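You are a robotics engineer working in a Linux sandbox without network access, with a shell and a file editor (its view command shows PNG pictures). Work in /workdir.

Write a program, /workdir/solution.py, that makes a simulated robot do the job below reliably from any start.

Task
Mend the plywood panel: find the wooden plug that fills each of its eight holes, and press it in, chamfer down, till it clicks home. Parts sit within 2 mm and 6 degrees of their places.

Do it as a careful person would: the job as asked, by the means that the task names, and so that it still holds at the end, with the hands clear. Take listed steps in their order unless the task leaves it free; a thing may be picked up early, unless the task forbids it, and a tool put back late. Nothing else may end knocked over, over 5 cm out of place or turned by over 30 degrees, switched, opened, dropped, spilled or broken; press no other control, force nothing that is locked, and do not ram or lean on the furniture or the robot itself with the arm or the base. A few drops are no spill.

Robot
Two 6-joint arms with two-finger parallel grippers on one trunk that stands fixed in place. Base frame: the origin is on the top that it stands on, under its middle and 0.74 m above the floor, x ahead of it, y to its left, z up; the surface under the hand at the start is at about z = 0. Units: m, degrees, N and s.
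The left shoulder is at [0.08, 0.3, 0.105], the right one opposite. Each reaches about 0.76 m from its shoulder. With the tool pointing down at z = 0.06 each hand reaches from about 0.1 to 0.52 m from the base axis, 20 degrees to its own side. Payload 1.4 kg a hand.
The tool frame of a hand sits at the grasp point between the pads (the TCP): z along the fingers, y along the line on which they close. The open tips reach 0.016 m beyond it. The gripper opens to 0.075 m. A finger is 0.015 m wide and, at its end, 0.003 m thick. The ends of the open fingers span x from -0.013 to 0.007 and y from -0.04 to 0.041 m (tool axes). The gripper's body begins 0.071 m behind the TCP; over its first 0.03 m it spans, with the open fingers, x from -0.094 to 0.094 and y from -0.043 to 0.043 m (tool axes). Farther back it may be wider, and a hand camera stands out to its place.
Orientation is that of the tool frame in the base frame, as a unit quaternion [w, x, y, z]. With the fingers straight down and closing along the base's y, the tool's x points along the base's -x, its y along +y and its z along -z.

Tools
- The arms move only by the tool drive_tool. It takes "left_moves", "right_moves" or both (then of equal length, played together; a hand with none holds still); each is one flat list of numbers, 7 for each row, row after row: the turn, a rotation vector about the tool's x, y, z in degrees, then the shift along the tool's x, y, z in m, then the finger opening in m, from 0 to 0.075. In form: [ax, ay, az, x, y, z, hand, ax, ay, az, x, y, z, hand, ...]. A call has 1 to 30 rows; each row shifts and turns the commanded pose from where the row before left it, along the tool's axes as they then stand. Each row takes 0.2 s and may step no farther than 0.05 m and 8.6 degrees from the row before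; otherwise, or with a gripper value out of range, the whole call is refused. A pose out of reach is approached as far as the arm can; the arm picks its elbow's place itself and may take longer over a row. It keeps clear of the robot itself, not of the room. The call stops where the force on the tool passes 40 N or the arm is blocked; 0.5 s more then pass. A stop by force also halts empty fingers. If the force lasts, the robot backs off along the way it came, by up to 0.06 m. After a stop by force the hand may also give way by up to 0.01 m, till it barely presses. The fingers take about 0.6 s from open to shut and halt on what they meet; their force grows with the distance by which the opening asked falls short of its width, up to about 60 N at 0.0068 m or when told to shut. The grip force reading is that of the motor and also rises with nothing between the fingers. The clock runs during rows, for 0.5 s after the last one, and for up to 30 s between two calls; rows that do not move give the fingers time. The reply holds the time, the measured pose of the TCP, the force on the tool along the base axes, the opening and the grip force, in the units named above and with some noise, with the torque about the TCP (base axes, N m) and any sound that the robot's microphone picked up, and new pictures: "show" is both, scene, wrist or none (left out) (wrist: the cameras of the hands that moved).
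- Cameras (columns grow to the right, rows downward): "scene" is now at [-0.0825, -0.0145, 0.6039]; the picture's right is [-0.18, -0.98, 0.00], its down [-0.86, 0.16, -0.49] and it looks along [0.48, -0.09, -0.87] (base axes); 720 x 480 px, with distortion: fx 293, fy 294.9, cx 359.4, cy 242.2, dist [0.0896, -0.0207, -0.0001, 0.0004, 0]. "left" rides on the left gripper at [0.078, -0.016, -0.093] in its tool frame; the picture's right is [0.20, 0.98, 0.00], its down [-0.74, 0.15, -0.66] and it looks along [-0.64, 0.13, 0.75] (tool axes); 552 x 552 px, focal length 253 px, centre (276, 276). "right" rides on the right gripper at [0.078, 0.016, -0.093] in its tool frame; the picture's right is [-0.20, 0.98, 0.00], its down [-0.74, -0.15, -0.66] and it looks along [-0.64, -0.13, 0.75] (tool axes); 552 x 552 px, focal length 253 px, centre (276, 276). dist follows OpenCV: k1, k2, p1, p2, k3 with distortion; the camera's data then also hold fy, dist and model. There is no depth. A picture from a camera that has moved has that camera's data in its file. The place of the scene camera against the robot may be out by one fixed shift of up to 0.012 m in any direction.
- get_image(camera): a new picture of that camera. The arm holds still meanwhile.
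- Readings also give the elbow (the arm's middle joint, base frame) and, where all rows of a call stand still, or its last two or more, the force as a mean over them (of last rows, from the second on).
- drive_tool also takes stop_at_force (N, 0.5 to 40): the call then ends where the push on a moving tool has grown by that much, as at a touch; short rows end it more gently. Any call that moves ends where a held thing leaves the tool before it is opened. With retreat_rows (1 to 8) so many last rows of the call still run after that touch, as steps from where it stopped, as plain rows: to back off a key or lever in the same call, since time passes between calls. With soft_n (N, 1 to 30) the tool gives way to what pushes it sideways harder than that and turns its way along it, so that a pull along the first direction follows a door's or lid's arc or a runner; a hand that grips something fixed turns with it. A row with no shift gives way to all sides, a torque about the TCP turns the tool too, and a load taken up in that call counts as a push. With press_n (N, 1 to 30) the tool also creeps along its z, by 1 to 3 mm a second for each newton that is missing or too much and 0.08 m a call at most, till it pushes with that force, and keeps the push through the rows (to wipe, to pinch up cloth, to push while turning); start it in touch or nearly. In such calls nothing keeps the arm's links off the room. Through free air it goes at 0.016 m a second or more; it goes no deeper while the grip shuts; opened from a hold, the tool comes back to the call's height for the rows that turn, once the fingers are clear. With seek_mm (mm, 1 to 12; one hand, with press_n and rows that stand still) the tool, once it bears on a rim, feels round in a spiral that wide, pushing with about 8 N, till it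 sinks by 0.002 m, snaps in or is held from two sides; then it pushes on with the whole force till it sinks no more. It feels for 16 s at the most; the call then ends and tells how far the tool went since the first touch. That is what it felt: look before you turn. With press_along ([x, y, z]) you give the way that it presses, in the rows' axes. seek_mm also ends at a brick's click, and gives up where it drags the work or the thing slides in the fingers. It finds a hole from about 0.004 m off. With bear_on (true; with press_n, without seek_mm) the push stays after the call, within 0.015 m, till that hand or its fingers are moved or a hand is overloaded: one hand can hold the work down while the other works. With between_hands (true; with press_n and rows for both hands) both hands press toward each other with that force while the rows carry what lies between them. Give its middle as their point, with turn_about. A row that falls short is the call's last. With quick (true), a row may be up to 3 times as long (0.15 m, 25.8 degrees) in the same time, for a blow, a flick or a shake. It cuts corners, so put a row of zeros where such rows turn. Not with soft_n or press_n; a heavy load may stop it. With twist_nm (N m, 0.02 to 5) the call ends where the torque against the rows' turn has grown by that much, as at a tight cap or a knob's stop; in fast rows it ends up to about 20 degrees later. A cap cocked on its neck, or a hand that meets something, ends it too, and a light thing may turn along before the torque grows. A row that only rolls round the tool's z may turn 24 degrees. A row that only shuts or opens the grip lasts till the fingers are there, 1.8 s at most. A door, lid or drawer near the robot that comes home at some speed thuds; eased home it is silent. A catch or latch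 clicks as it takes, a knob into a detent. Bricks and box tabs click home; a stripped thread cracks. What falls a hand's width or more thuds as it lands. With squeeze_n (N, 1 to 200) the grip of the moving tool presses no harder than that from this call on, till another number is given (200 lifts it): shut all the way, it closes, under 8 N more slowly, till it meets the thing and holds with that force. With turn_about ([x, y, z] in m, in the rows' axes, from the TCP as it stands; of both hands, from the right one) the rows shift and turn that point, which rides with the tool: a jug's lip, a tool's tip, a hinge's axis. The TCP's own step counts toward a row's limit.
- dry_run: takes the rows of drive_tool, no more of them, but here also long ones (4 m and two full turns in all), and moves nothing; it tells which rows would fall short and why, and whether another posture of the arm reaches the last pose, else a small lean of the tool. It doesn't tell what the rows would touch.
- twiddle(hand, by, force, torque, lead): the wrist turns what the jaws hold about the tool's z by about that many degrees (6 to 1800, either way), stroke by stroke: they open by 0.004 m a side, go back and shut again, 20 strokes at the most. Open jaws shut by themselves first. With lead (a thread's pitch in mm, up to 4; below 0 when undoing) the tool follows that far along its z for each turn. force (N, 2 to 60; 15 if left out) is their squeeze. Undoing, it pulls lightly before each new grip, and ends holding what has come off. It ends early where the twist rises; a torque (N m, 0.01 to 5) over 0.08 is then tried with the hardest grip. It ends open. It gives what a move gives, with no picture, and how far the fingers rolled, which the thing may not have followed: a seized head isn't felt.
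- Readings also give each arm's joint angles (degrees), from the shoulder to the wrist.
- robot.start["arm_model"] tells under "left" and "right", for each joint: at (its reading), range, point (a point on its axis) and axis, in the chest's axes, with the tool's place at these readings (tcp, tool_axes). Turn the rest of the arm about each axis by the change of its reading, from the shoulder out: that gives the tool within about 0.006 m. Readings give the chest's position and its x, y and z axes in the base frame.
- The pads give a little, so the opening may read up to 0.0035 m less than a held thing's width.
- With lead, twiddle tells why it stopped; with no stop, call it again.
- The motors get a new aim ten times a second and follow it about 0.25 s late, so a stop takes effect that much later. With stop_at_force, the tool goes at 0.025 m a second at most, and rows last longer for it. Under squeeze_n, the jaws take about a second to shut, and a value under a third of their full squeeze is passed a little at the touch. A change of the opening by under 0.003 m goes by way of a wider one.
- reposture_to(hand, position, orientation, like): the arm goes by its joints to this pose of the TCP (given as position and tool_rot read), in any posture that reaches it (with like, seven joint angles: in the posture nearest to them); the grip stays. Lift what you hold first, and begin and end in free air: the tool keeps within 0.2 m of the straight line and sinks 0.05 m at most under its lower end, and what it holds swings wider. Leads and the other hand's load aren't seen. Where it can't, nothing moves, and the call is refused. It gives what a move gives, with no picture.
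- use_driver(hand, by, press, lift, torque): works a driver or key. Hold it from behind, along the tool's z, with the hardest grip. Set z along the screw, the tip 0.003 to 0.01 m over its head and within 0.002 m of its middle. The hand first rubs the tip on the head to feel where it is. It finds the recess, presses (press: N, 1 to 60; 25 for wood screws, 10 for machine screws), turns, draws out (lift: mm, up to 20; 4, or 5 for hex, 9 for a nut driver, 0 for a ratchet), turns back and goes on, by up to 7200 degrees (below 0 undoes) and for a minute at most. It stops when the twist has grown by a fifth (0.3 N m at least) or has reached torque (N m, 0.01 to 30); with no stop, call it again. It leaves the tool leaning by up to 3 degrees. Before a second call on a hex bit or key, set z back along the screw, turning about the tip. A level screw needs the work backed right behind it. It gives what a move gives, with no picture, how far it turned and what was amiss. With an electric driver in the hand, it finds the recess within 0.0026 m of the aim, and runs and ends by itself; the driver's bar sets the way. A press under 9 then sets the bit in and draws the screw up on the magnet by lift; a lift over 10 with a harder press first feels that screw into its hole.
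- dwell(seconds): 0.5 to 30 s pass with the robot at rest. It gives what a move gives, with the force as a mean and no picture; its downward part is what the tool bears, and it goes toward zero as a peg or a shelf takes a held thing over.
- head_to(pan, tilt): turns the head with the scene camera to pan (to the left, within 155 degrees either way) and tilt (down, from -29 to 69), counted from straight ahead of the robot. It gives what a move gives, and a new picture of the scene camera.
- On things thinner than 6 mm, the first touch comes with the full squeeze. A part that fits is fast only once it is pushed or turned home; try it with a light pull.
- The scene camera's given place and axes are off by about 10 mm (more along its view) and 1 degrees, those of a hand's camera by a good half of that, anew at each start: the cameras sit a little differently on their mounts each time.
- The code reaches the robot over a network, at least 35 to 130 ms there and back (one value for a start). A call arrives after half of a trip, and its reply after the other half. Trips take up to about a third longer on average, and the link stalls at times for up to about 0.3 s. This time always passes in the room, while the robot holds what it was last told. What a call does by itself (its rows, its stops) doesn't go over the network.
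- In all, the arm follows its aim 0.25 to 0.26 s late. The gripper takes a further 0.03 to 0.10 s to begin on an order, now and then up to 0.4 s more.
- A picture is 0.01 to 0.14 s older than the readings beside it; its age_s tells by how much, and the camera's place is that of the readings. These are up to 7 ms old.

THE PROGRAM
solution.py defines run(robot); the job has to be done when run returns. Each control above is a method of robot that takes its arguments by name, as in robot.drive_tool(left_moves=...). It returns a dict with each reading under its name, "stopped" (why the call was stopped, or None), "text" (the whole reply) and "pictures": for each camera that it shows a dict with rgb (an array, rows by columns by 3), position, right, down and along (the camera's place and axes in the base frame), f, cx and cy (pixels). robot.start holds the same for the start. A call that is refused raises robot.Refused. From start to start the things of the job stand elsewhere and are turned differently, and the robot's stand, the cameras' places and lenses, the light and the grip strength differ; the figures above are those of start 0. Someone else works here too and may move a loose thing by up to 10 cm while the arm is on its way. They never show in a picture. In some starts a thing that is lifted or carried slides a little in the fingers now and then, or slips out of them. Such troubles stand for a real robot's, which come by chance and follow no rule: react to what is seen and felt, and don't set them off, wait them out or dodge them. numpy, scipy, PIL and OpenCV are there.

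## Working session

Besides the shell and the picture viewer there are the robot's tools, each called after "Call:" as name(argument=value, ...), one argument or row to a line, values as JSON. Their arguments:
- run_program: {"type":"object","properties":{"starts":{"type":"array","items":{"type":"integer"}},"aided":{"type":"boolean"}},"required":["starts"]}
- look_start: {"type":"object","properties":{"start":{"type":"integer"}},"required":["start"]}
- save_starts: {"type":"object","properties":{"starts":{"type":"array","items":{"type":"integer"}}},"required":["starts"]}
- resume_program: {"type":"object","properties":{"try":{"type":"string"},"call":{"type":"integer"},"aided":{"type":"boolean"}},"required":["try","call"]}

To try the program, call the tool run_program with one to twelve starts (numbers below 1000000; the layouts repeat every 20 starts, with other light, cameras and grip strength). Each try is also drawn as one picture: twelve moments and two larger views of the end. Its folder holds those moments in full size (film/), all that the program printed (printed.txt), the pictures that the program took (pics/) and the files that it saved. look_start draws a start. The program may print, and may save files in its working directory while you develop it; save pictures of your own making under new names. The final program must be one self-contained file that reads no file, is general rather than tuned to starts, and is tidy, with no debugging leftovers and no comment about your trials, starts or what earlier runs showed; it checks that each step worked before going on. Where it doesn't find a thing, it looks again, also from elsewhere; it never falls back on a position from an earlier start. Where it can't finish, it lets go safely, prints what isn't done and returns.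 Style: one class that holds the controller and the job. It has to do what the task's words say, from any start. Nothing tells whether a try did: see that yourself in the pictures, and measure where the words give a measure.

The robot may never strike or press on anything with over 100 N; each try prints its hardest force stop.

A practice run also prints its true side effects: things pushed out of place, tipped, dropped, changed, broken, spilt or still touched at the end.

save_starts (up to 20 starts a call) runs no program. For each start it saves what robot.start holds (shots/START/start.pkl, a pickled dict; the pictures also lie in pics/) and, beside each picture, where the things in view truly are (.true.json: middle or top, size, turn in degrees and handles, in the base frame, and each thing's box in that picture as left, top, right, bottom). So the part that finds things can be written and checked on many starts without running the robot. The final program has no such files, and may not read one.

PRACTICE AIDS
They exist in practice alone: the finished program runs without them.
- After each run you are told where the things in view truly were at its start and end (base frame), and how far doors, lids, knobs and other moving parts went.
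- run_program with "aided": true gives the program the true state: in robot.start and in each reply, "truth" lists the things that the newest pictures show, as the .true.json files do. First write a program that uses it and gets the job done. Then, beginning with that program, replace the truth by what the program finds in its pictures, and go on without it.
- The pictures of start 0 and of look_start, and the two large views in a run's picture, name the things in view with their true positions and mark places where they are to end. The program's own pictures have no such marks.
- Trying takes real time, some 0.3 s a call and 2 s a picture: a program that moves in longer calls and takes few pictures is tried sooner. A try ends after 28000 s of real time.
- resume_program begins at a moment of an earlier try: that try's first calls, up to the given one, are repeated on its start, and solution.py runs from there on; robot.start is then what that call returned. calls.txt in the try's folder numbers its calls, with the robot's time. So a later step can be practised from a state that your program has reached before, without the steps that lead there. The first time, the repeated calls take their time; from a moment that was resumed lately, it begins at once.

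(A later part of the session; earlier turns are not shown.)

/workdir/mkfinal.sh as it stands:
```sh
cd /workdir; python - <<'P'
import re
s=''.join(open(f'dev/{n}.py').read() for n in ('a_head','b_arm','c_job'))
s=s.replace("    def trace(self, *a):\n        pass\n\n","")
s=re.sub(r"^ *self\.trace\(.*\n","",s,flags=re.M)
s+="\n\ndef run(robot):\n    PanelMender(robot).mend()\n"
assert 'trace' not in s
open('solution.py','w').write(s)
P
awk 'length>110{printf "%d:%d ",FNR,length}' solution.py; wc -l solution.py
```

```bash
cd /workdir && sh mkfinal.sh; python dev/lint.py; cp solution.py dev/final_v3.py; awk 'length($0)>112{print FNR": "length($0)}' solution.py; grep -nE "trace|open\(|pickle|truth|/workdir|dbg|TODO|import " solution.py; grep -nE "#" solution.py | grep -v -- "-----" | cut -c1-130; diff dev/final_v2.py solution.py | head -120
```

```text
1507 solution.py
unused def run
unused def __init__
undefined set()
no such self. set()
8:import re
9:from itertools import groupby, product
10:from types import SimpleNamespace as Record
12:import cv2
13:import numpy as np
14:from scipy.ndimage import gaussian_filter1d, map_coordinates
15:from scipy.optimize import least_squares
16:from scipy.spatial.transform import Rotation
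18:# The parts (m).
23:PLAY = 0.0007            # by so much a hole looks larger than its plug
26:BOAT_END = 0.0043        # width of a boat's blunt ends
28:TRIES = 24               # how often one plug is picked up at the most
30:# The hands (tool frame, m); a finger's y counts from its pad.
37:BODY_ROW = 395           # below this row a hand camera shows only the gripper and the far room
40:BITE = 0.007             # how far the fingertips reach down a plug's side
41:TRAVEL = 0.075           # height of the tool at which a held plug clears the table's things
43:# Where the right hand offers a plug to the left, with the plug's lower end to the left.
47:# From where each hand looks at the panel: x and y from its middle, height, roll and lean.
55:ANEW = np.array([-0.01, -0.02, 0.01, 8, 3])      # how the stations change for another attempt
57:# How far an arm may differ from its model: joint zeros, sag of the joints per metre of lever,
58:# and turn and shift of its foot and of its camera.
63:ELBOW, STRETCHED = 52 * DEG, 42 * DEG      # the least bend of the elbow: by choice, and at need
64:BACKLASH = np.array([0.11, 0.02, 0.02, 0.05, 0.02, 0]) * DEG     # to either side, in each joint
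65:ARM_NOISE = np.repeat([0.13 * DEG, 0.0004], 3)     # what no such model explains
66:ON_SPOT = np.repeat([0.01 * DEG, 0.0002], 3)       # how far a hole may be from its mapped place
67:# How far the panel may be from its expected pose (turn and shift).
70:# How far a plug may be from its expected pose (turn and shift in its own frame).
71:FLAT = {"right": np.array([0.3 * DEG, 0.3 * DEG, 6 * DEG, 0.002, 0.002, 0.0025]),  # lying, by camera
73:STEADY = np.array([0.05 * DEG, 0.1 * DEG, 0.5 * DEG, 0.0004, 0.0003, 0.0002])   # as last seen
74:SNUG = np.array([0.05 * DEG, 0.1 * DEG, 1.5 * DEG, 0.002, 0.0007, 0.0012])      # just gripped
75:SLID = np.array([0.05 * DEG, 7 * DEG, 1.5 * DEG, 0.005, 0.0007, 0.003])         # slid in the fingers
76:LOOSE = np.array([3 * DEG, 5 * DEG, 1 * DEG, 0.002, 0.0015, 0.002])            # let go in its hole
77:OFFERED = np.array([2 * DEG, 2 * DEG, 2 * DEG, 0.002, 0.002, 0.003])           # in the other hand
78:TUMBLED = np.array([7 * DEG, 7 * DEG, 6 * DEG, 0.003, 0.003, 0.002])           # dropped
222:    # A blurred edge is symmetric only in linear light.
530:        self.panel = None        # pose of the middle of its top
532:        self.hands = []          # those that are calibrated
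533:        self.working = None      # the hand that is out over the table
534:        self.held = None         # the plug in that hand
535:        self.fast = False        # whether the last plug was heard to click home
978:        # Nearer plugs are seen better, so they have the last word.
1274:            # Too wide is on the other hand's fingertips, too narrow is short of the plug.
1318:        room = 0.012 if self.held.span == hole.width else 0.045     # a leaning hand needs more
70a71,72
> FLAT = {"right": np.array([0.3 * DEG, 0.3 * DEG, 6 * DEG, 0.002, 0.002, 0.0025]),  # lying, by camera
>         "left": np.array([0.3 * DEG, 0.3 * DEG, 6 * DEG, 0.003, 0.003, 0.005])}
443c445
<     fit = fit_plug(view, shape, pose, np.array([0.3 * DEG, 0.3 * DEG, 6 * DEG, 0.002, 0.002, 0.0025]))
---
>     fit = fit_plug(view, shape, pose, FLAT[view.hand])
449c451
<     return Record(pose=fit.pose, misfit=misfit, support=fit.support)
---
>     return Record(pose=fit.pose, support=fit.support, merit=0.6 * fit.support - misfit)
855,856c857,858
<                               filled=False, plug=None, last=None, stray=False, fallen=False,
<                               tries=0, failures=0, aside=0)
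---
>                               filled=False, plug=None, last=None, sure=False, stray=False,
>                               fallen=False, tries=0, failures=0, aside=0)
973,974c975,976
<             matches.sort(key=lambda pair: pair[0].misfit - 0.3 * pair[0].support)
<             if matches and matches[0][0].misfit < 0.22 and matches[0][0].support > 0.65:
---
>             matches.sort(key=lambda pair: -pair[0].merit)
>             if matches and matches[0][0].merit > 0.2 and matches[0][0].support > 0.65:
978,983c980,991
<         for match, hole in spotted:
<             for other in self.holes:
<                 if other.plug is not None and np.linalg.norm((other.plug - match.pose)[:2, 3]) < 0.012:
<                     other.plug = None
<             hole.plug, hole.last = match.pose, match.pose[:2, 3]
<         return [hole for _, hole in spotted]
---
>         return [hole for match, hole in spotted if self.note_plug(hole, match.pose, view.hand == "right")]
> 
>     def note_plug(self, hole, pose, sure):
>         """Note where a hole's plug lies, unless a surer camera has seen another plug there."""
>         rivals = [other for other in self.others(hole) if np.linalg.norm((other.plug - pose)[:2, 3]) < 0.016]
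>         if not sure and any(other.sure for other in rivals):
>             return False
>         for other in rivals:
>             other.plug = other.last = None
>         stayed = hole.plug is not None and np.linalg.norm((hole.plug - pose)[:2, 3]) < 0.016
>         hole.plug, hole.last, hole.sure = pose, pose[:2, 3], sure or (hole.sure and stayed)
>         return True
1152,1155c1160,1162
<     def pick(self, hole, plan):
<         """Grip a plug and lift it, and see how it sits in the fingers."""
<         hand, on_side = plan.hand, plan.span != hole.width
<         gap = plan.span + (0.024 if hole.stray else 0.016) + hole.length * np.sin(plan.twist * DEG) / 2
---
>     def straddle(self, plan, gap):
>         """Lower the open fingers on both sides of a plug; tells whether they got to the right depth."""
>         hand = plan.hand
1161c1168,1174
<         if (self.tool(hand) - plan.grasp)[2, 3] > 0.003:
---
>         return abs((self.tool(hand) - plan.grasp)[2, 3]) < 0.003
> 
>     def pick(self, hole, plan):
>         """Grip a plug and lift it, and see how it sits in the fingers."""
>         hand, on_side = plan.hand, plan.span != hole.width
>         gap = plan.span + hole.length * np.sin(plan.twist * DEG) / 2
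>         if not any(self.straddle(plan, gap + play) for play in (0.024 if hole.stray else 0.016, 0.008)):
1289c1302
<         rooms = [(clearance(table) * cell - 0.002, 0), (clearance(tray) * cell - 0.008, TRAY_FLOOR)]
---
>         rooms = [(clearance(table) * cell - 0.006, 0), (clearance(tray) * cell - 0.008, TRAY_FLOOR)]
1306c1319
<         for point in [point for point in points if not self.over_panel(point, 0.02)][:3]:
---
>         for point in [point for point in points if not self.over_panel(point, 0.02)][:6]:
1467c1480
<         """Serve the holes whose plugs lie nearest first, which clears room for the far ones."""
---
>         """Serve the nearest plugs first, which clears room for the far ones; stubborn ones wait."""
1470c1483
<             return hole.tries // (TRIES // 2), not hole.stray, far
---
>             return hole.tries // 4, not hole.stray, far
```

Call:
run_program(
  starts=[91002,91103,91204,91305,91406,91507,91608,91709,91810,91911,92014,92117],
)

```text
start 91002: the program ran to its end; ended at 611 s after 378 calls; force stops 0; side effects: none; picture: runs/037_start91002/film.png
truly, at the start (base frame, m): plywood panel middle [0.33, -0.271, 0.012], turned -95.0 degrees; medium round plug middle [0.31, -0.62, 0.012], turned -107.0 degrees; small boat plug middle [0.311, 0.076, 0.012], turned -101.0 degrees; tiny round plug middle [0.304, 0.166, 0.012], turned -87.0 degrees; large oval plug middle [0.23, 0.143, 0.012], turned -79.0 degrees; small oval plug middle [0.286, -0.714, 0.012], turned -142.0 degrees; large round plug middle [0.377, 0.161, 0.012], turned -87.0 degrees; large boat plug middle [0.225, -0.651, 0.012], turned -95.0 degrees; small round plug middle [0.24, 0.048, 0.012], turned -87.0 degrees; plug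 tray middle [0.307, 0.106, 0.006], turned -87.0 degrees; sound board middle [0.666, 0.054, 0.036], turned -90.0 degrees; sound board middle [0.67, 0.051, 0.012], turned -89.0 degrees; plug tray middle [0.294, -0.673, 0.006], turned -107.0 degrees
truly, at the end (base frame, m): plywood panel middle [0.33, -0.271, 0.012], turned -95.0 degrees; medium round plug middle [0.29, -0.11, 0.025], turned -30.0 degrees; small boat plug middle [0.263, -0.214, 0.025], turned 85.0 degrees; tiny round plug middle [0.288, -0.309, 0.025], turned -124.0 degrees; large oval plug middle [0.253, -0.424, 0.025], turned 85.0 degrees; small oval plug middle [0.407, -0.127, 0.025], turned -94.0 degrees; large round plug middle [0.374, -0.208, 0.026], turned -102.0 degrees; large boat plug middle [0.387, -0.332, 0.025], turned -95.0 degrees; small round plug middle [0.351, -0.423, 0.025], turned 175.0 degrees; plug tray middle [0.294, -0.673, 0.006], turned -107.0 degrees; plug tray middle [0.307, 0.106, 0.006], turned -87.0 degrees

start 91103: the program ran to its end; ended at 775 s after 458 calls; force stops 0; side effects: none; picture: runs/037_start91103/film.png
truly, at the start (base frame, m): plywood panel middle [0.294, -0.266, 0.012], turned -90.0 degrees; medium round plug middle [0.436, -0.604, 0.012], turned -96.0 degrees; small boat plug middle [0.349, 0.083, 0.012], turned -110.0 degrees; tiny round plug middle [0.356, 0.173, 0.012], turned -96.0 degrees; large oval plug middle [0.279, 0.161, 0.012], turned -88.0 degrees; small oval plug middle [0.431, -0.701, 0.012], turned -131.0 degrees; large round plug middle [0.427, 0.158, 0.012], turned -96.0 degrees; large boat plug middle [0.359, -0.651, 0.012], turned -84.0 degrees; small round plug middle [0.275, 0.066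, 0.012], turned -96.0 degrees; plug tray middle [0.35, 0.113, 0.006], turned -96.0 degrees; sound board middle [0.666, 0.054, 0.036], turned -90.0 degrees; sound board middle [0.67, 0.051, 0.012], turned -89.0 degrees; plug tray middle [0.43, -0.659, 0.006], turned -96.0 degrees
truly, at the end (base frame, m): plywood panel middle [0.294, -0.266, 0.012], turned -90.0 degrees; medium round plug middle [0.241, -0.108, 0.025], turned -96.0 degrees; small boat plug middle [0.223, -0.214, 0.025], turned 90.0 degrees; tiny round plug middle [0.256, -0.307, 0.025], turned -164.0 degrees; large oval plug middle [0.231, -0.424, 0.026], turned 90.0 degrees; small oval plug middle [0.359, -0.115, 0.025], turned 90.0 degrees; large round plug middle [0.333, -0.199, 0.025], turned -68.0 degrees; large boat plug middle [0.357, -0.321, 0.025], turned -90.0 degrees; small round plug middle [0.328, -0.414, 0.025], turned 172.0 degrees; plug tray middle [0.43, -0.659, 0.006], turned -96.0 degrees; plug tray middle [0.35, 0.113, 0.006], turned -96.0 degrees

start 91204: the program ran to its end; ended at 690 s after 424 calls; force stops 0; side effects: none; picture: runs/037_start91204/film.png
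truly, at the start (base frame, m): plywood panel middle [0.354, -0.268, 0.012], turned -92.0 degrees; medium round plug middle [0.4, -0.583, 0.012], turned -96.0 degrees; small boat plug middle [0.243, 0.075, 0.012], turned -104.0 degrees; tiny round plug middle [0.241, 0.165, 0.012], turned -90.0 degrees; large oval plug middle [0.166, 0.145, 0.012], turned -82.0 degrees; small oval plug middle [0.394, -0.68, 0.012], turned -131.0 degrees; large round plug middle [0.313, 0.157, 0.012], turned -90.0 degrees; large boat plug middle [0.322, -0.63, 0.012], turned -84.0 degrees; small round plug middle [0.171, 0.05, 0.012], turned -90.0 degrees; plug tray middle [0.241, 0.105, 0.006], turned -90.0 degrees; plug tray middle [0.394, -0.638, 0.006], turned -96.0 degrees; sound board middle [0.666, 0.054, 0.036], turned -90.0 degrees; sound board middle [0.67, 0.051, 0.012], turned -89.0 degrees
truly, at the end (base frame, m): plywood panel middle [0.355, -0.268, 0.012], turned -92.0 degrees; medium round plug middle [0.307, -0.109, 0.025], turned 32.0 degrees; small boat plug middle [0.285, -0.214, 0.025], turned -92.0 degrees; tiny round plug middle [0.316, -0.308, 0.025], turned -124.0 degrees; large oval plug middle [0.287, -0.424, 0.025], turned -92.0 degrees; small oval plug middle [0.425, -0.12, 0.025], turned 89.0 degrees; large round plug middle [0.396, -0.202, 0.025], turned -95.0 degrees; large boat plug middle [0.416, -0.326, 0.025], turned -91.0 degrees; small round plug middle [0.384, -0.418, 0.025], turned 165.0 degrees; plug tray middle [0.394, -0.638, 0.006], turned -96.0 degrees; plug tray middle [0.241, 0.105, 0.006], turned -90.0 degrees

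start 91305: the program ran to its end; ended at 687 s after 435 calls; force stops 0; side effects: none; picture: runs/037_start91305/film.png
truly, at the start (base frame, m): plywood panel middle [0.285, -0.272, 0.012], turned -93.0 degrees; small boat plug middle [0.395, 0.05, 0.012], turned -103.0 degrees; tiny round plug middle [0.391, 0.14, 0.012], turned -89.0 degrees; large oval plug middle [0.317, 0.118, 0.012], turned -81.0 degrees; small oval plug middle [0.36, -0.686, 0.012], turned -137.0 degrees; large round plug middle [0.463, 0.133, 0.012], turned -89.0 degrees; large boat plug middle [0.294, -0.629, 0.012], turned -90.0 degrees; small round plug middle [0.324, 0.023, 0.012], turned -89.0 degrees; plug tray middle [0.392, 0.08, 0.006], turned -89.0 degrees; plug tray middle [0.364, -0.644, 0.006], turned -102.0 degrees; sound board middle [0.666, 0.054, 0.036], turned -90.0 degrees; sound board middle [0.67, 0.051, 0.012], turned -89.0 degrees
truly, at the end (base frame, m): plywood panel middle [0.285, -0.271, 0.012], turned -93.0 degrees; medium round plug middle [0.242, -0.111, 0.025], turned 36.0 degrees; small boat plug middle [0.217, -0.216, 0.025], turned 86.0 degrees; tiny round plug middle [0.245, -0.31, 0.025], turned -116.0 degrees; large oval plug middle [0.212, -0.426, 0.025], turned -93.0 degrees; small oval plug middle [0.359, -0.125, 0.025], turned 86.0 degrees; large round plug middle [0.328, -0.207, 0.026], turned -29.0 degrees; large boat plug middle [0.344, -0.331, 0.025], turned -93.0 degrees; small round plug middle [0.31, -0.422, 0.025], turned -172.0 degrees; plug tray middle [0.364, -0.644, 0.006], turned -102.0 degrees; plug tray middle [0.392, 0.08, 0.006], turned -89.0 degrees

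start 91406: the program ran to its end; ended at 670 s after 418 calls; force stops 0; side effects: none; picture: runs/037_start91406/film.png
truly, at the start (base frame, m): plywood panel middle [0.344, -0.272, 0.012], turned -85.0 degrees; medium round plug middle [0.358, -0.619, 0.012], turned -92.0 degrees; small boat plug middle [0.224, 0.076, 0.012], turned -102.0 degrees; tiny round plug middle [0.218, 0.166, 0.012], turned -88.0 degrees; large oval plug middle [0.144, 0.144, 0.012], turned -80.0 degrees; small oval plug middle [0.359, -0.716, 0.012], turned -127.0 degrees; large round plug middle [0.291, 0.161, 0.012], turned -88.0 degrees; large boat plug middle [0.283, -0.671, 0.012], turned -80.0 degrees; small round plug middle [0.153, 0.049, 0.012], turned -88.0 degrees; plug tray middle [0.221, 0.106, 0.006], turned -88.0 degrees; sound board middle [0.666, 0.054, 0.036], turned -90.0 degrees; sound board middle [0.67, 0.051, 0.012], turned -89.0 degrees; plug tray middle [0.355, -0.674, 0.006], turned -92.0 degrees
truly, at the end (base frame, m): plywood panel middle [0.344, -0.272, 0.012], turned -85.0 degrees; medium round plug middle [0.278, -0.119, 0.025], turned -71.0 degrees; small boat plug middle [0.269, -0.226, 0.025], turned -85.0 degrees; tiny round plug middle [0.31, -0.316, 0.025], turned -114.0 degrees; large oval plug middle [0.294, -0.435, 0.026], turned -85.0 degrees; small oval plug middle [0.397, -0.117, 0.025], turned -85.0 degrees; large round plug middle [0.377, -0.202, 0.025], turned -114.0 degrees; large boat plug middle [0.411, -0.322, 0.025], turned -85.0 degrees; small round plug middle [0.39, -0.417, 0.025], turned 172.0 degrees; plug tray middle [0.355, -0.674, 0.006], turned -92.0 degrees; plug tray middle [0.221, 0.106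, 0.006], turned -88.0 degrees

start 91507: the program ran to its end; ended at 639 s after 404 calls; force stops 0; side effects: none; picture: runs/037_start91507/film.png
truly, at the start (base frame, m): plywood panel middle [0.364, -0.282, 0.012], turned -92.0 degrees; medium round plug middle [0.355, -0.623, 0.012], turned -113.0 degrees; small boat plug middle [0.262, 0.09, 0.012], turned -105.0 degrees; tiny round plug middle [0.262, 0.18, 0.012], turned -91.0 degrees; large oval plug middle [0.186, 0.161, 0.012], turned -83.0 degrees; small oval plug middle [0.323, -0.715, 0.012], turned -148.0 degrees; large round plug middle [0.334, 0.171, 0.012], turned -91.0 degrees; large boat plug middle [0.268, -0.646, 0.012], turned -101.0 degrees; small round plug middle [0.19, 0.066, 0.012], turned -91.0 degrees; plug tray middle [0.261, 0.12, 0.006], turned -91.0 degrees; sound board middle [0.666, 0.054, 0.036], turned -90.0 degrees; sound board middle [0.67, 0.051, 0.012], turned -89.0 degrees; plug tray middle [0.334, -0.674, 0.006], turned -113.0 degrees
truly, at the end (base frame, m): plywood panel middle [0.364, -0.282, 0.012], turned -92.0 degrees; medium round plug middle [0.319, -0.122, 0.025], turned 3.0 degrees; small boat plug middle [0.295, -0.227, 0.025], turned 87.0 degrees; tiny round plug middle [0.325, -0.322, 0.025], turned -133.0 degrees; large oval plug middle [0.294, -0.438, 0.025], turned 88.0 degrees; small oval plug middle [0.436, -0.135, 0.025], turned 88.0 degrees; large round plug middle [0.406, -0.217, 0.026], turned -100.0 degrees; large boat plug middle [0.424, -0.341, 0.026], turned -93.0 degrees; small round plug middle [0.391, -0.433, 0.025], turned 166.0 degrees; plug tray middle [0.334, -0.674, 0.006], turned -113.0 degrees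; plug tray middle [0.261, 0.12, 0.006], turned -91.0 degrees

start 91608: the program ran to its end; ended at 631 s after 418 calls; force stops 0; side effects: none; picture: runs/037_start91608/film.png
truly, at the start (base frame, m): plywood panel middle [0.284, -0.286, 0.012], turned -88.0 degrees; small boat plug middle [0.285, 0.086, 0.012], turned -120.0 degrees; tiny round plug middle [0.308, 0.173, 0.012], turned -106.0 degrees; large oval plug middle [0.23, 0.175, 0.012], turned -98.0 degrees; small oval plug middle [0.413, -0.702, 0.012], turned -112.0 degrees; large round plug middle [0.375, 0.145, 0.012], turned -106.0 degrees; large boat plug middle [0.328, -0.678, 0.012], turned -65.0 degrees; small round plug middle [0.209, 0.082, 0.012], turned -106.0 degrees; plug tray middle [0.291, 0.115, 0.006], turned -106.0 degrees; sound board middle [0.666, 0.054, 0.036], turned -90.0 degrees; sound board middle [0.67, 0.051, 0.012], turned -89.0 degrees; plug tray middle [0.399, -0.662, 0.006], turned -77.0 degrees
truly, at the end (base frame, m): plywood panel middle [0.284, -0.286, 0.012], turned -88.0 degrees; medium round plug middle [0.227, -0.13, 0.025], turned 59.0 degrees; small boat plug middle [0.212, -0.237, 0.025], turned 91.0 degrees; tiny round plug middle [0.248, -0.329, 0.025], turned -143.0 degrees; large oval plug middle [0.226, -0.446, 0.025], turned 92.0 degrees; small oval plug middle [0.345, -0.134, 0.026], turned -88.0 degrees; large round plug middle [0.321, -0.218, 0.025], turned -111.0 degrees; large boat plug middle [0.348, -0.34, 0.025], turned -89.0 degrees; small round plug middle [0.322, -0.434, 0.025], turned 156.0 degrees; plug tray middle [0.399, -0.662, 0.006], turned -77.0 degrees; plug tray middle [0.291, 0.115, 0.006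], turned -106.0 degrees

start 91709: the program ran to its end; ended at 725 s after 459 calls; force stops 1, the hardest at 40 N; side effects: none; picture: runs/037_start91709/film.png
truly, at the start (base frame, m): plywood panel middle [0.277, -0.294, 0.012], turned -92.0 degrees; medium round plug middle [0.393, -0.623, 0.012], turned -92.0 degrees; small boat plug middle [0.374, 0.082, 0.012], turned -116.0 degrees; tiny round plug middle [0.39, 0.17, 0.012], turned -102.0 degrees; large oval plug middle [0.312, 0.166, 0.012], turned -94.0 degrees; small oval plug middle [0.393, -0.721, 0.012], turned -127.0 degrees; large round plug middle [0.459, 0.148, 0.012], turned -102.0 degrees; large boat plug middle [0.318, -0.675, 0.012], turned -80.0 degrees; small round plug middle [0.298, 0.072, 0.012], turned -102.0 degrees; plug tray middle [0.378, 0.112, 0.006], turned -102.0 degrees; sound board middle [0.666, 0.054, 0.036], turned -90.0 degrees; sound board middle [0.67, 0.051, 0.012], turned -89.0 degrees; plug tray middle [0.39, -0.678, 0.006], turned -92.0 degrees
truly, at the end (base frame, m): plywood panel middle [0.277, -0.294, 0.012], turned -92.0 degrees; medium round plug middle [0.23, -0.134, 0.025], turned 91.0 degrees; small boat plug middle [0.207, -0.24, 0.025], turned 88.0 degrees; tiny round plug middle [0.237, -0.334, 0.025], turned -109.0 degrees; large oval plug middle [0.207, -0.45, 0.025], turned 88.0 degrees; small oval plug middle [0.348, -0.146, 0.025], turned 89.0 degrees; large round plug middle [0.318, -0.228, 0.026], turned -104.0 degrees; large boat plug middle [0.337, -0.352, 0.025], turned -92.0 degrees; small round plug middle [0.304, -0.444, 0.025], turned -153.0 degrees; plug tray middle [0.39, -0.678, 0.006], turned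 -93.0 degrees; plug tray middle [0.378, 0.112, 0.006], turned -102.0 degrees

start 91810: the program ran to its end; ended at 764 s after 476 calls; force stops 0; side effects: none; picture: runs/037_start91810/film.png
truly, at the start (base frame, m): plywood panel middle [0.35, -0.271, 0.012], turned -85.0 degrees; small boat plug middle [0.372, 0.088, 0.012], turned -100.0 degrees; tiny round plug middle [0.364, 0.177, 0.012], turned -86.0 degrees; large oval plug middle [0.29, 0.152, 0.012], turned -78.0 degrees; small oval plug middle [0.357, -0.686, 0.012], turned -123.0 degrees; large round plug middle [0.436, 0.174, 0.012], turned -86.0 degrees; large boat plug middle [0.278, -0.647, 0.012], turned -76.0 degrees; small round plug middle [0.302, 0.058, 0.012], turned -86.0 degrees; plug tray middle [0.368, 0.118, 0.006], turned -86.0 degrees; sound board middle [0.666, 0.054, 0.036], turned -90.0 degrees; plug tray middle [0.35, -0.644, 0.006], turned -88.0 degrees; sound board middle [0.67, 0.051, 0.012], turned -89.0 degrees
truly, at the end (base frame, m): plywood panel middle [0.35, -0.271, 0.012], turned -84.0 degrees; medium round plug middle [0.283, -0.119, 0.025], turned -76.0 degrees; small boat plug middle [0.275, -0.226, 0.025], turned 95.0 degrees; tiny round plug middle [0.316, -0.316, 0.025], turned -124.0 degrees; large oval plug middle [0.302, -0.434, 0.025], turned 96.0 degrees; small oval plug middle [0.401, -0.115, 0.026], turned 96.0 degrees; large round plug middle [0.383, -0.201, 0.026], turned -115.0 degrees; large boat plug middle [0.418, -0.321, 0.025], turned -85.0 degrees; small round plug middle [0.398, -0.416, 0.025], turned -126.0 degrees; plug tray middle [0.35, -0.644, 0.006], turned -88.0 degrees; plug tray middle [0.368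, 0.118, 0.006], turned -86.0 degrees

start 91911: the program ran to its end; ended at 662 s after 399 calls; force stops 0; side effects: none; picture: runs/037_start91911/film.png
truly, at the start (base frame, m): plywood panel middle [0.279, -0.289, 0.012], turned -92.0 degrees; medium round plug middle [0.229, -0.603, 0.012], turned -87.0 degrees; small boat plug middle [0.313, 0.086, 0.012], turned -87.0 degrees; tiny round plug middle [0.284, 0.172, 0.012], turned -73.0 degrees; large oval plug middle [0.219, 0.13, 0.012], turned -65.0 degrees; small oval plug middle [0.24, -0.699, 0.012], turned -122.0 degrees; large round plug middle [0.355, 0.185, 0.012], turned -73.0 degrees; large boat plug middle [0.16, -0.661, 0.012], turned -75.0 degrees; small round plug middle [0.252, 0.041, 0.012], turned -73.0 degrees; plug tray middle [0.302, 0.114, 0.006], turned -73.0 degrees; sound board middle [0.666, 0.054, 0.036], turned -90.0 degrees; sound board middle [0.67, 0.051, 0.012], turned -89.0 degrees; plug tray middle [0.232, -0.657, 0.006], turned -87.0 degrees
truly, at the end (base frame, m): plywood panel middle [0.279, -0.288, 0.012], turned -92.0 degrees; medium round plug middle [0.231, -0.129, 0.025], turned 33.0 degrees; small boat plug middle [0.209, -0.235, 0.025], turned 88.0 degrees; tiny round plug middle [0.24, -0.328, 0.025], turned -116.0 degrees; large oval plug middle [0.211, -0.445, 0.025], turned 88.0 degrees; small oval plug middle [0.349, -0.14, 0.025], turned 89.0 degrees; large round plug middle [0.32, -0.223, 0.026], turned -85.0 degrees; large boat plug middle [0.34, -0.346, 0.025], turned -92.0 degrees; small round plug middle [0.308, -0.438, 0.025], turned -168.0 degrees; plug tray middle [0.232, -0.657, 0.006], turned -87.0 degrees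; plug tray middle [0.302, 0.114, 0.006], turned -73.0 degrees

start 92014: the program ran to its end; ended at 638 s after 407 calls; force stops 0; side effects: none; picture: runs/037_start92014/film.png
truly, at the start (base frame, m): plywood panel middle [0.344, -0.279, 0.012], turned -83.0 degrees; medium round plug middle [0.363, -0.631, 0.012], turned -109.0 degrees; small boat plug middle [0.299, 0.077, 0.012], turned -112.0 degrees; tiny round plug middle [0.31, 0.166, 0.012], turned -98.0 degrees; large oval plug middle [0.233, 0.157, 0.012], turned -90.0 degrees; small oval plug middle [0.336, -0.724, 0.012], turned -144.0 degrees; large round plug middle [0.38, 0.148, 0.012], turned -98.0 degrees; large boat plug middle [0.277, -0.659, 0.012], turned -97.0 degrees; small round plug middle [0.224, 0.062, 0.012], turned -98.0 degrees; plug tray middle [0.302, 0.107, 0.006], turned -98.0 degrees; sound board middle [0.666, 0.054, 0.036], turned -90.0 degrees; sound board middle [0.67, 0.051, 0.012], turned -89.0 degrees; plug tray middle [0.345, -0.683, 0.006], turned -109.0 degrees
truly, at the end (base frame, m): plywood panel middle [0.344, -0.279, 0.012], turned -83.0 degrees; medium round plug middle [0.273, -0.129, 0.025], turned 36.0 degrees; small boat plug middle [0.267, -0.237, 0.025], turned 97.0 degrees; tiny round plug middle [0.312, -0.325, 0.025], turned -124.0 degrees; large oval plug middle [0.301, -0.444, 0.026], turned 98.0 degrees; small oval plug middle [0.391, -0.122, 0.026], turned 97.0 degrees; large round plug middle [0.375, -0.208, 0.025], turned -125.0 degrees; large boat plug middle [0.413, -0.327, 0.025], turned -83.0 degrees; small round plug middle [0.396, -0.423, 0.025], turned 172.0 degrees; plug tray middle [0.345, -0.683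, 0.006], turned -109.0 degrees; plug tray middle [0.302, 0.107, 0.006], turned -98.0 degrees

start 92117: the program ran to its end; ended at 673 s after 420 calls; force stops 0; side effects: none; picture: runs/037_start92117/film.png
truly, at the start (base frame, m): plywood panel middle [0.281, -0.292, 0.012], turned -90.0 degrees; medium round plug middle [0.272, -0.628, 0.012], turned -61.0 degrees; small boat plug middle [0.299, 0.087, 0.012], turned -81.0 degrees; tiny round plug middle [0.262, 0.169, 0.012], turned -67.0 degrees; large oval plug middle [0.201, 0.121, 0.012], turned -59.0 degrees; small oval plug middle [0.323, -0.711, 0.012], turned -96.0 degrees; large round plug middle [0.331, 0.19, 0.012], turned -67.0 degrees; large boat plug middle [0.236, -0.711, 0.012], turned -49.0 degrees; small round plug middle [0.243, 0.035, 0.012], turned -67.0 degrees; plug tray middle [0.285, 0.113, 0.006], turned -67.0 degrees; sound board middle [0.666, 0.054, 0.036], turned -90.0 degrees; sound board middle [0.67, 0.051, 0.012], turned -89.0 degrees; plug tray middle [0.299, -0.676, 0.006], turned -61.0 degrees
truly, at the end (base frame, m): plywood panel middle [0.281, -0.292, 0.012], turned -90.0 degrees; medium round plug middle [0.23, -0.133, 0.025], turned 56.0 degrees; small boat plug middle [0.21, -0.239, 0.025], turned -91.0 degrees; tiny round plug middle [0.242, -0.332, 0.025], turned -69.0 degrees; large oval plug middle [0.216, -0.449, 0.025], turned 89.0 degrees; small oval plug middle [0.348, -0.142, 0.025], turned 89.0 degrees; large round plug middle [0.32, -0.225, 0.026], turned -76.0 degrees; large boat plug middle [0.343, -0.348, 0.025], turned -91.0 degrees; small round plug middle [0.313, -0.441, 0.025], turned -162.0 degrees; plug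 tray middle [0.299, -0.676, 0.006], turned -61.0 degrees; plug tray middle [0.285, 0.113, 0.006], turned -67.0 degrees
```

```bash
cd /workdir; cmp solution.py dev/final_v3.py && cmp solution.py runs/037_start91709/solution.py && echo same; wc -c runs/037_*/printed.txt | tail -13; grep -vE "^[0-9]+ [0-9.]+ s (drive_tool|get_image)$" runs/037_start91709/calls.txt | head; ls runs/037_start91709/film
python - <<'EOF'
import numpy as np
# true end positions (mm): medium round, small boat, tiny round, large oval, small oval, large round, large boat, small round
H=np.array([[-158,-52],[-52,-71],[41,-38],[158,-64],[-150,66],[-67,39],[56,62],[149,33]],float)
E={91002:[290,-110,263,-214,288,-309,253,-424,407,-127,374,-208,387,-332,351,-423],
91103:[241,-108,223,-214,256,-307,231,-424,359,-115,333,-199,357,-321,328,-414],
91204:[307,-109,285,-214,316,-308,287,-424,425,-120,396,-202,416,-326,384,-418],
91305:[242,-111,217,-216,245,-310,212,-426,359,-125,328,-207,344,-331,310,-422],
91406:[278,-119,269,-226,310,-316,294,-435,397,-117,377,-202,411,-322,390,-417],
91507:[319,-122,295,-227,325,-322,294,-438,436,-135,406,-217,424,-341,391,-433],
91608:[227,-130,212,-237,248,-329,226,-446,345,-134,321,-218,348,-340,322,-434],
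91709:[230,-134,207,-240,237,-334,207,-450,348,-146,318,-228,337,-352,304,-444],
91810:[283,-119,275,-226,316,-316,302,-434,401,-115,383,-201,418,-321,398,-416],
91911:[231,-129,209,-235,240,-328,211,-445,349,-140,320,-223,340,-346,308,-438],
92014:[273,-129,267,-237,312,-325,301,-444,391,-122,375,-208,413,-327,396,-423],
92117:[230,-133,210,-239,242,-332,216,-449,348,-142,320,-225,343,-348,313,-441]}
h=H@[1,1j];h0=h-h.mean()
for k,v in E.items():
    e=np.reshape(v,(8,2))@[1,1j];e0=e-e.mean();r=np.exp(1j*np.angle((e0*h0.conj()).sum()))
    print(k,'worst miss mm %.1f'%np.abs(e0-r*h0).max(),'yaw %.1f'%np.degrees(np.angle(r)))
EOF
```

```text
same
0 runs/037_start91002/printed.txt
0 runs/037_start91103/printed.txt
0 runs/037_start91204/printed.txt
0 runs/037_start91305/printed.txt
0 runs/037_start91406/printed.txt
0 runs/037_start91507/printed.txt
0 runs/037_start91608/printed.txt
0 runs/037_start91709/printed.txt
0 runs/037_start91810/printed.txt
0 runs/037_start91911/printed.txt
0 runs/037_start92014/printed.txt
0 runs/037_start92117/printed.txt
0 total
00_0s.png
01_30s.png
02_74s.png
03_101s.png
04_147s.png
05_182s.png
06_241s.png
07_305s.png
08_385s.png
09_480s.png
10_593s.png
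11_725s.png
91002 worst miss mm 0.5 yaw -94.5
91103 worst miss mm 0.7 yaw -89.6
91204 worst miss mm 0.5 yaw -91.5
91305 worst miss mm 0.5 yaw -93.2
91406 worst miss mm 0.5 yaw -85.0
91507 worst miss mm 0.7 yaw -92.3
91608 worst miss mm 0.5 yaw -88.0
91709 worst miss mm 0.6 yaw -92.0
91810 worst miss mm 0.7 yaw -84.4
91911 worst miss mm 0.6 yaw -91.5
92014 worst miss mm 0.5 yaw -82.7
92117 worst miss mm 0.6 yaw -90.4
```

View /workdir/runs/037_start91709/film.png

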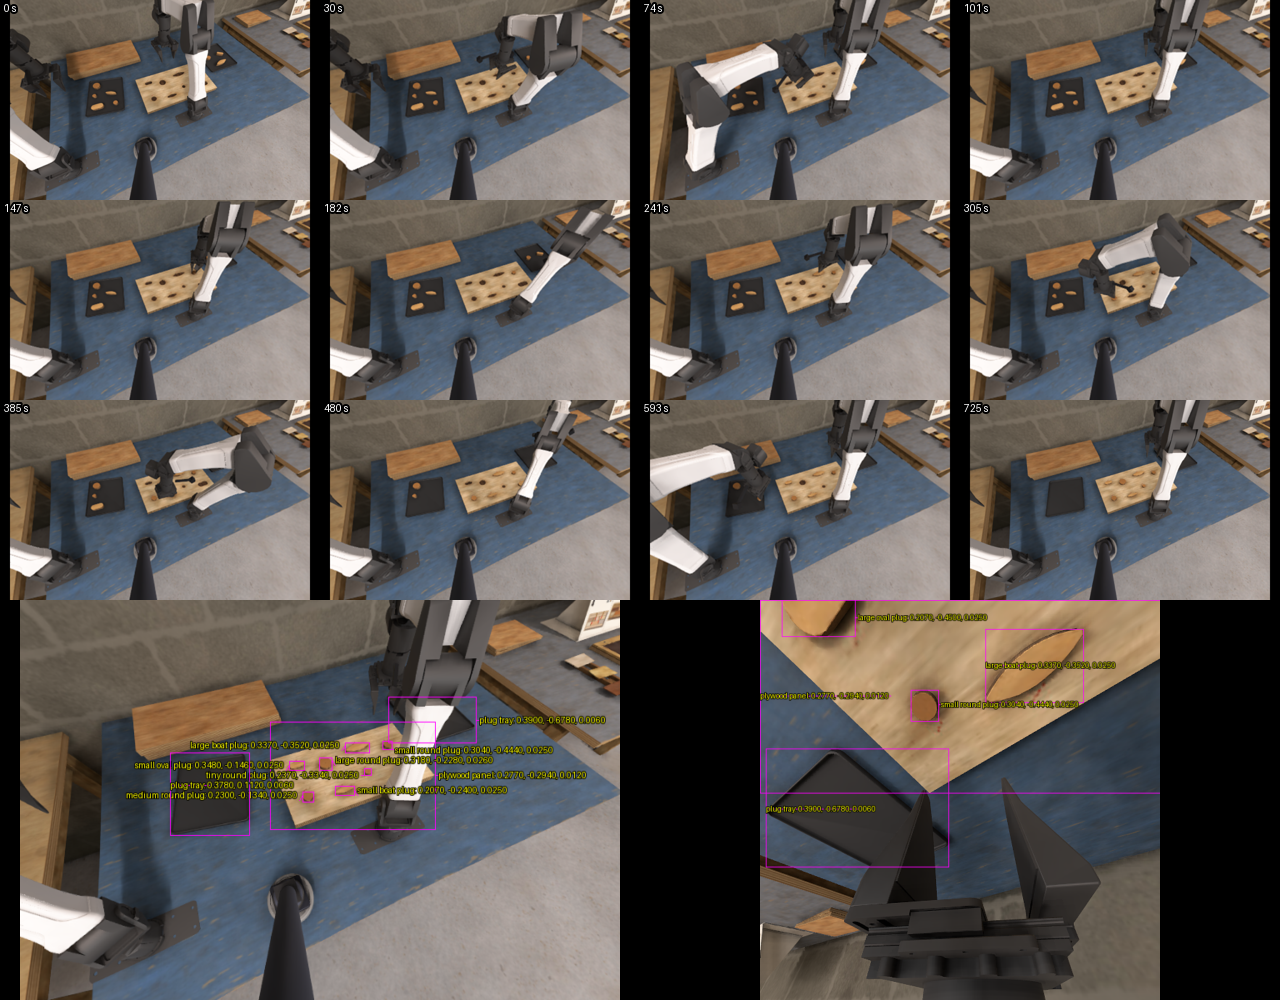

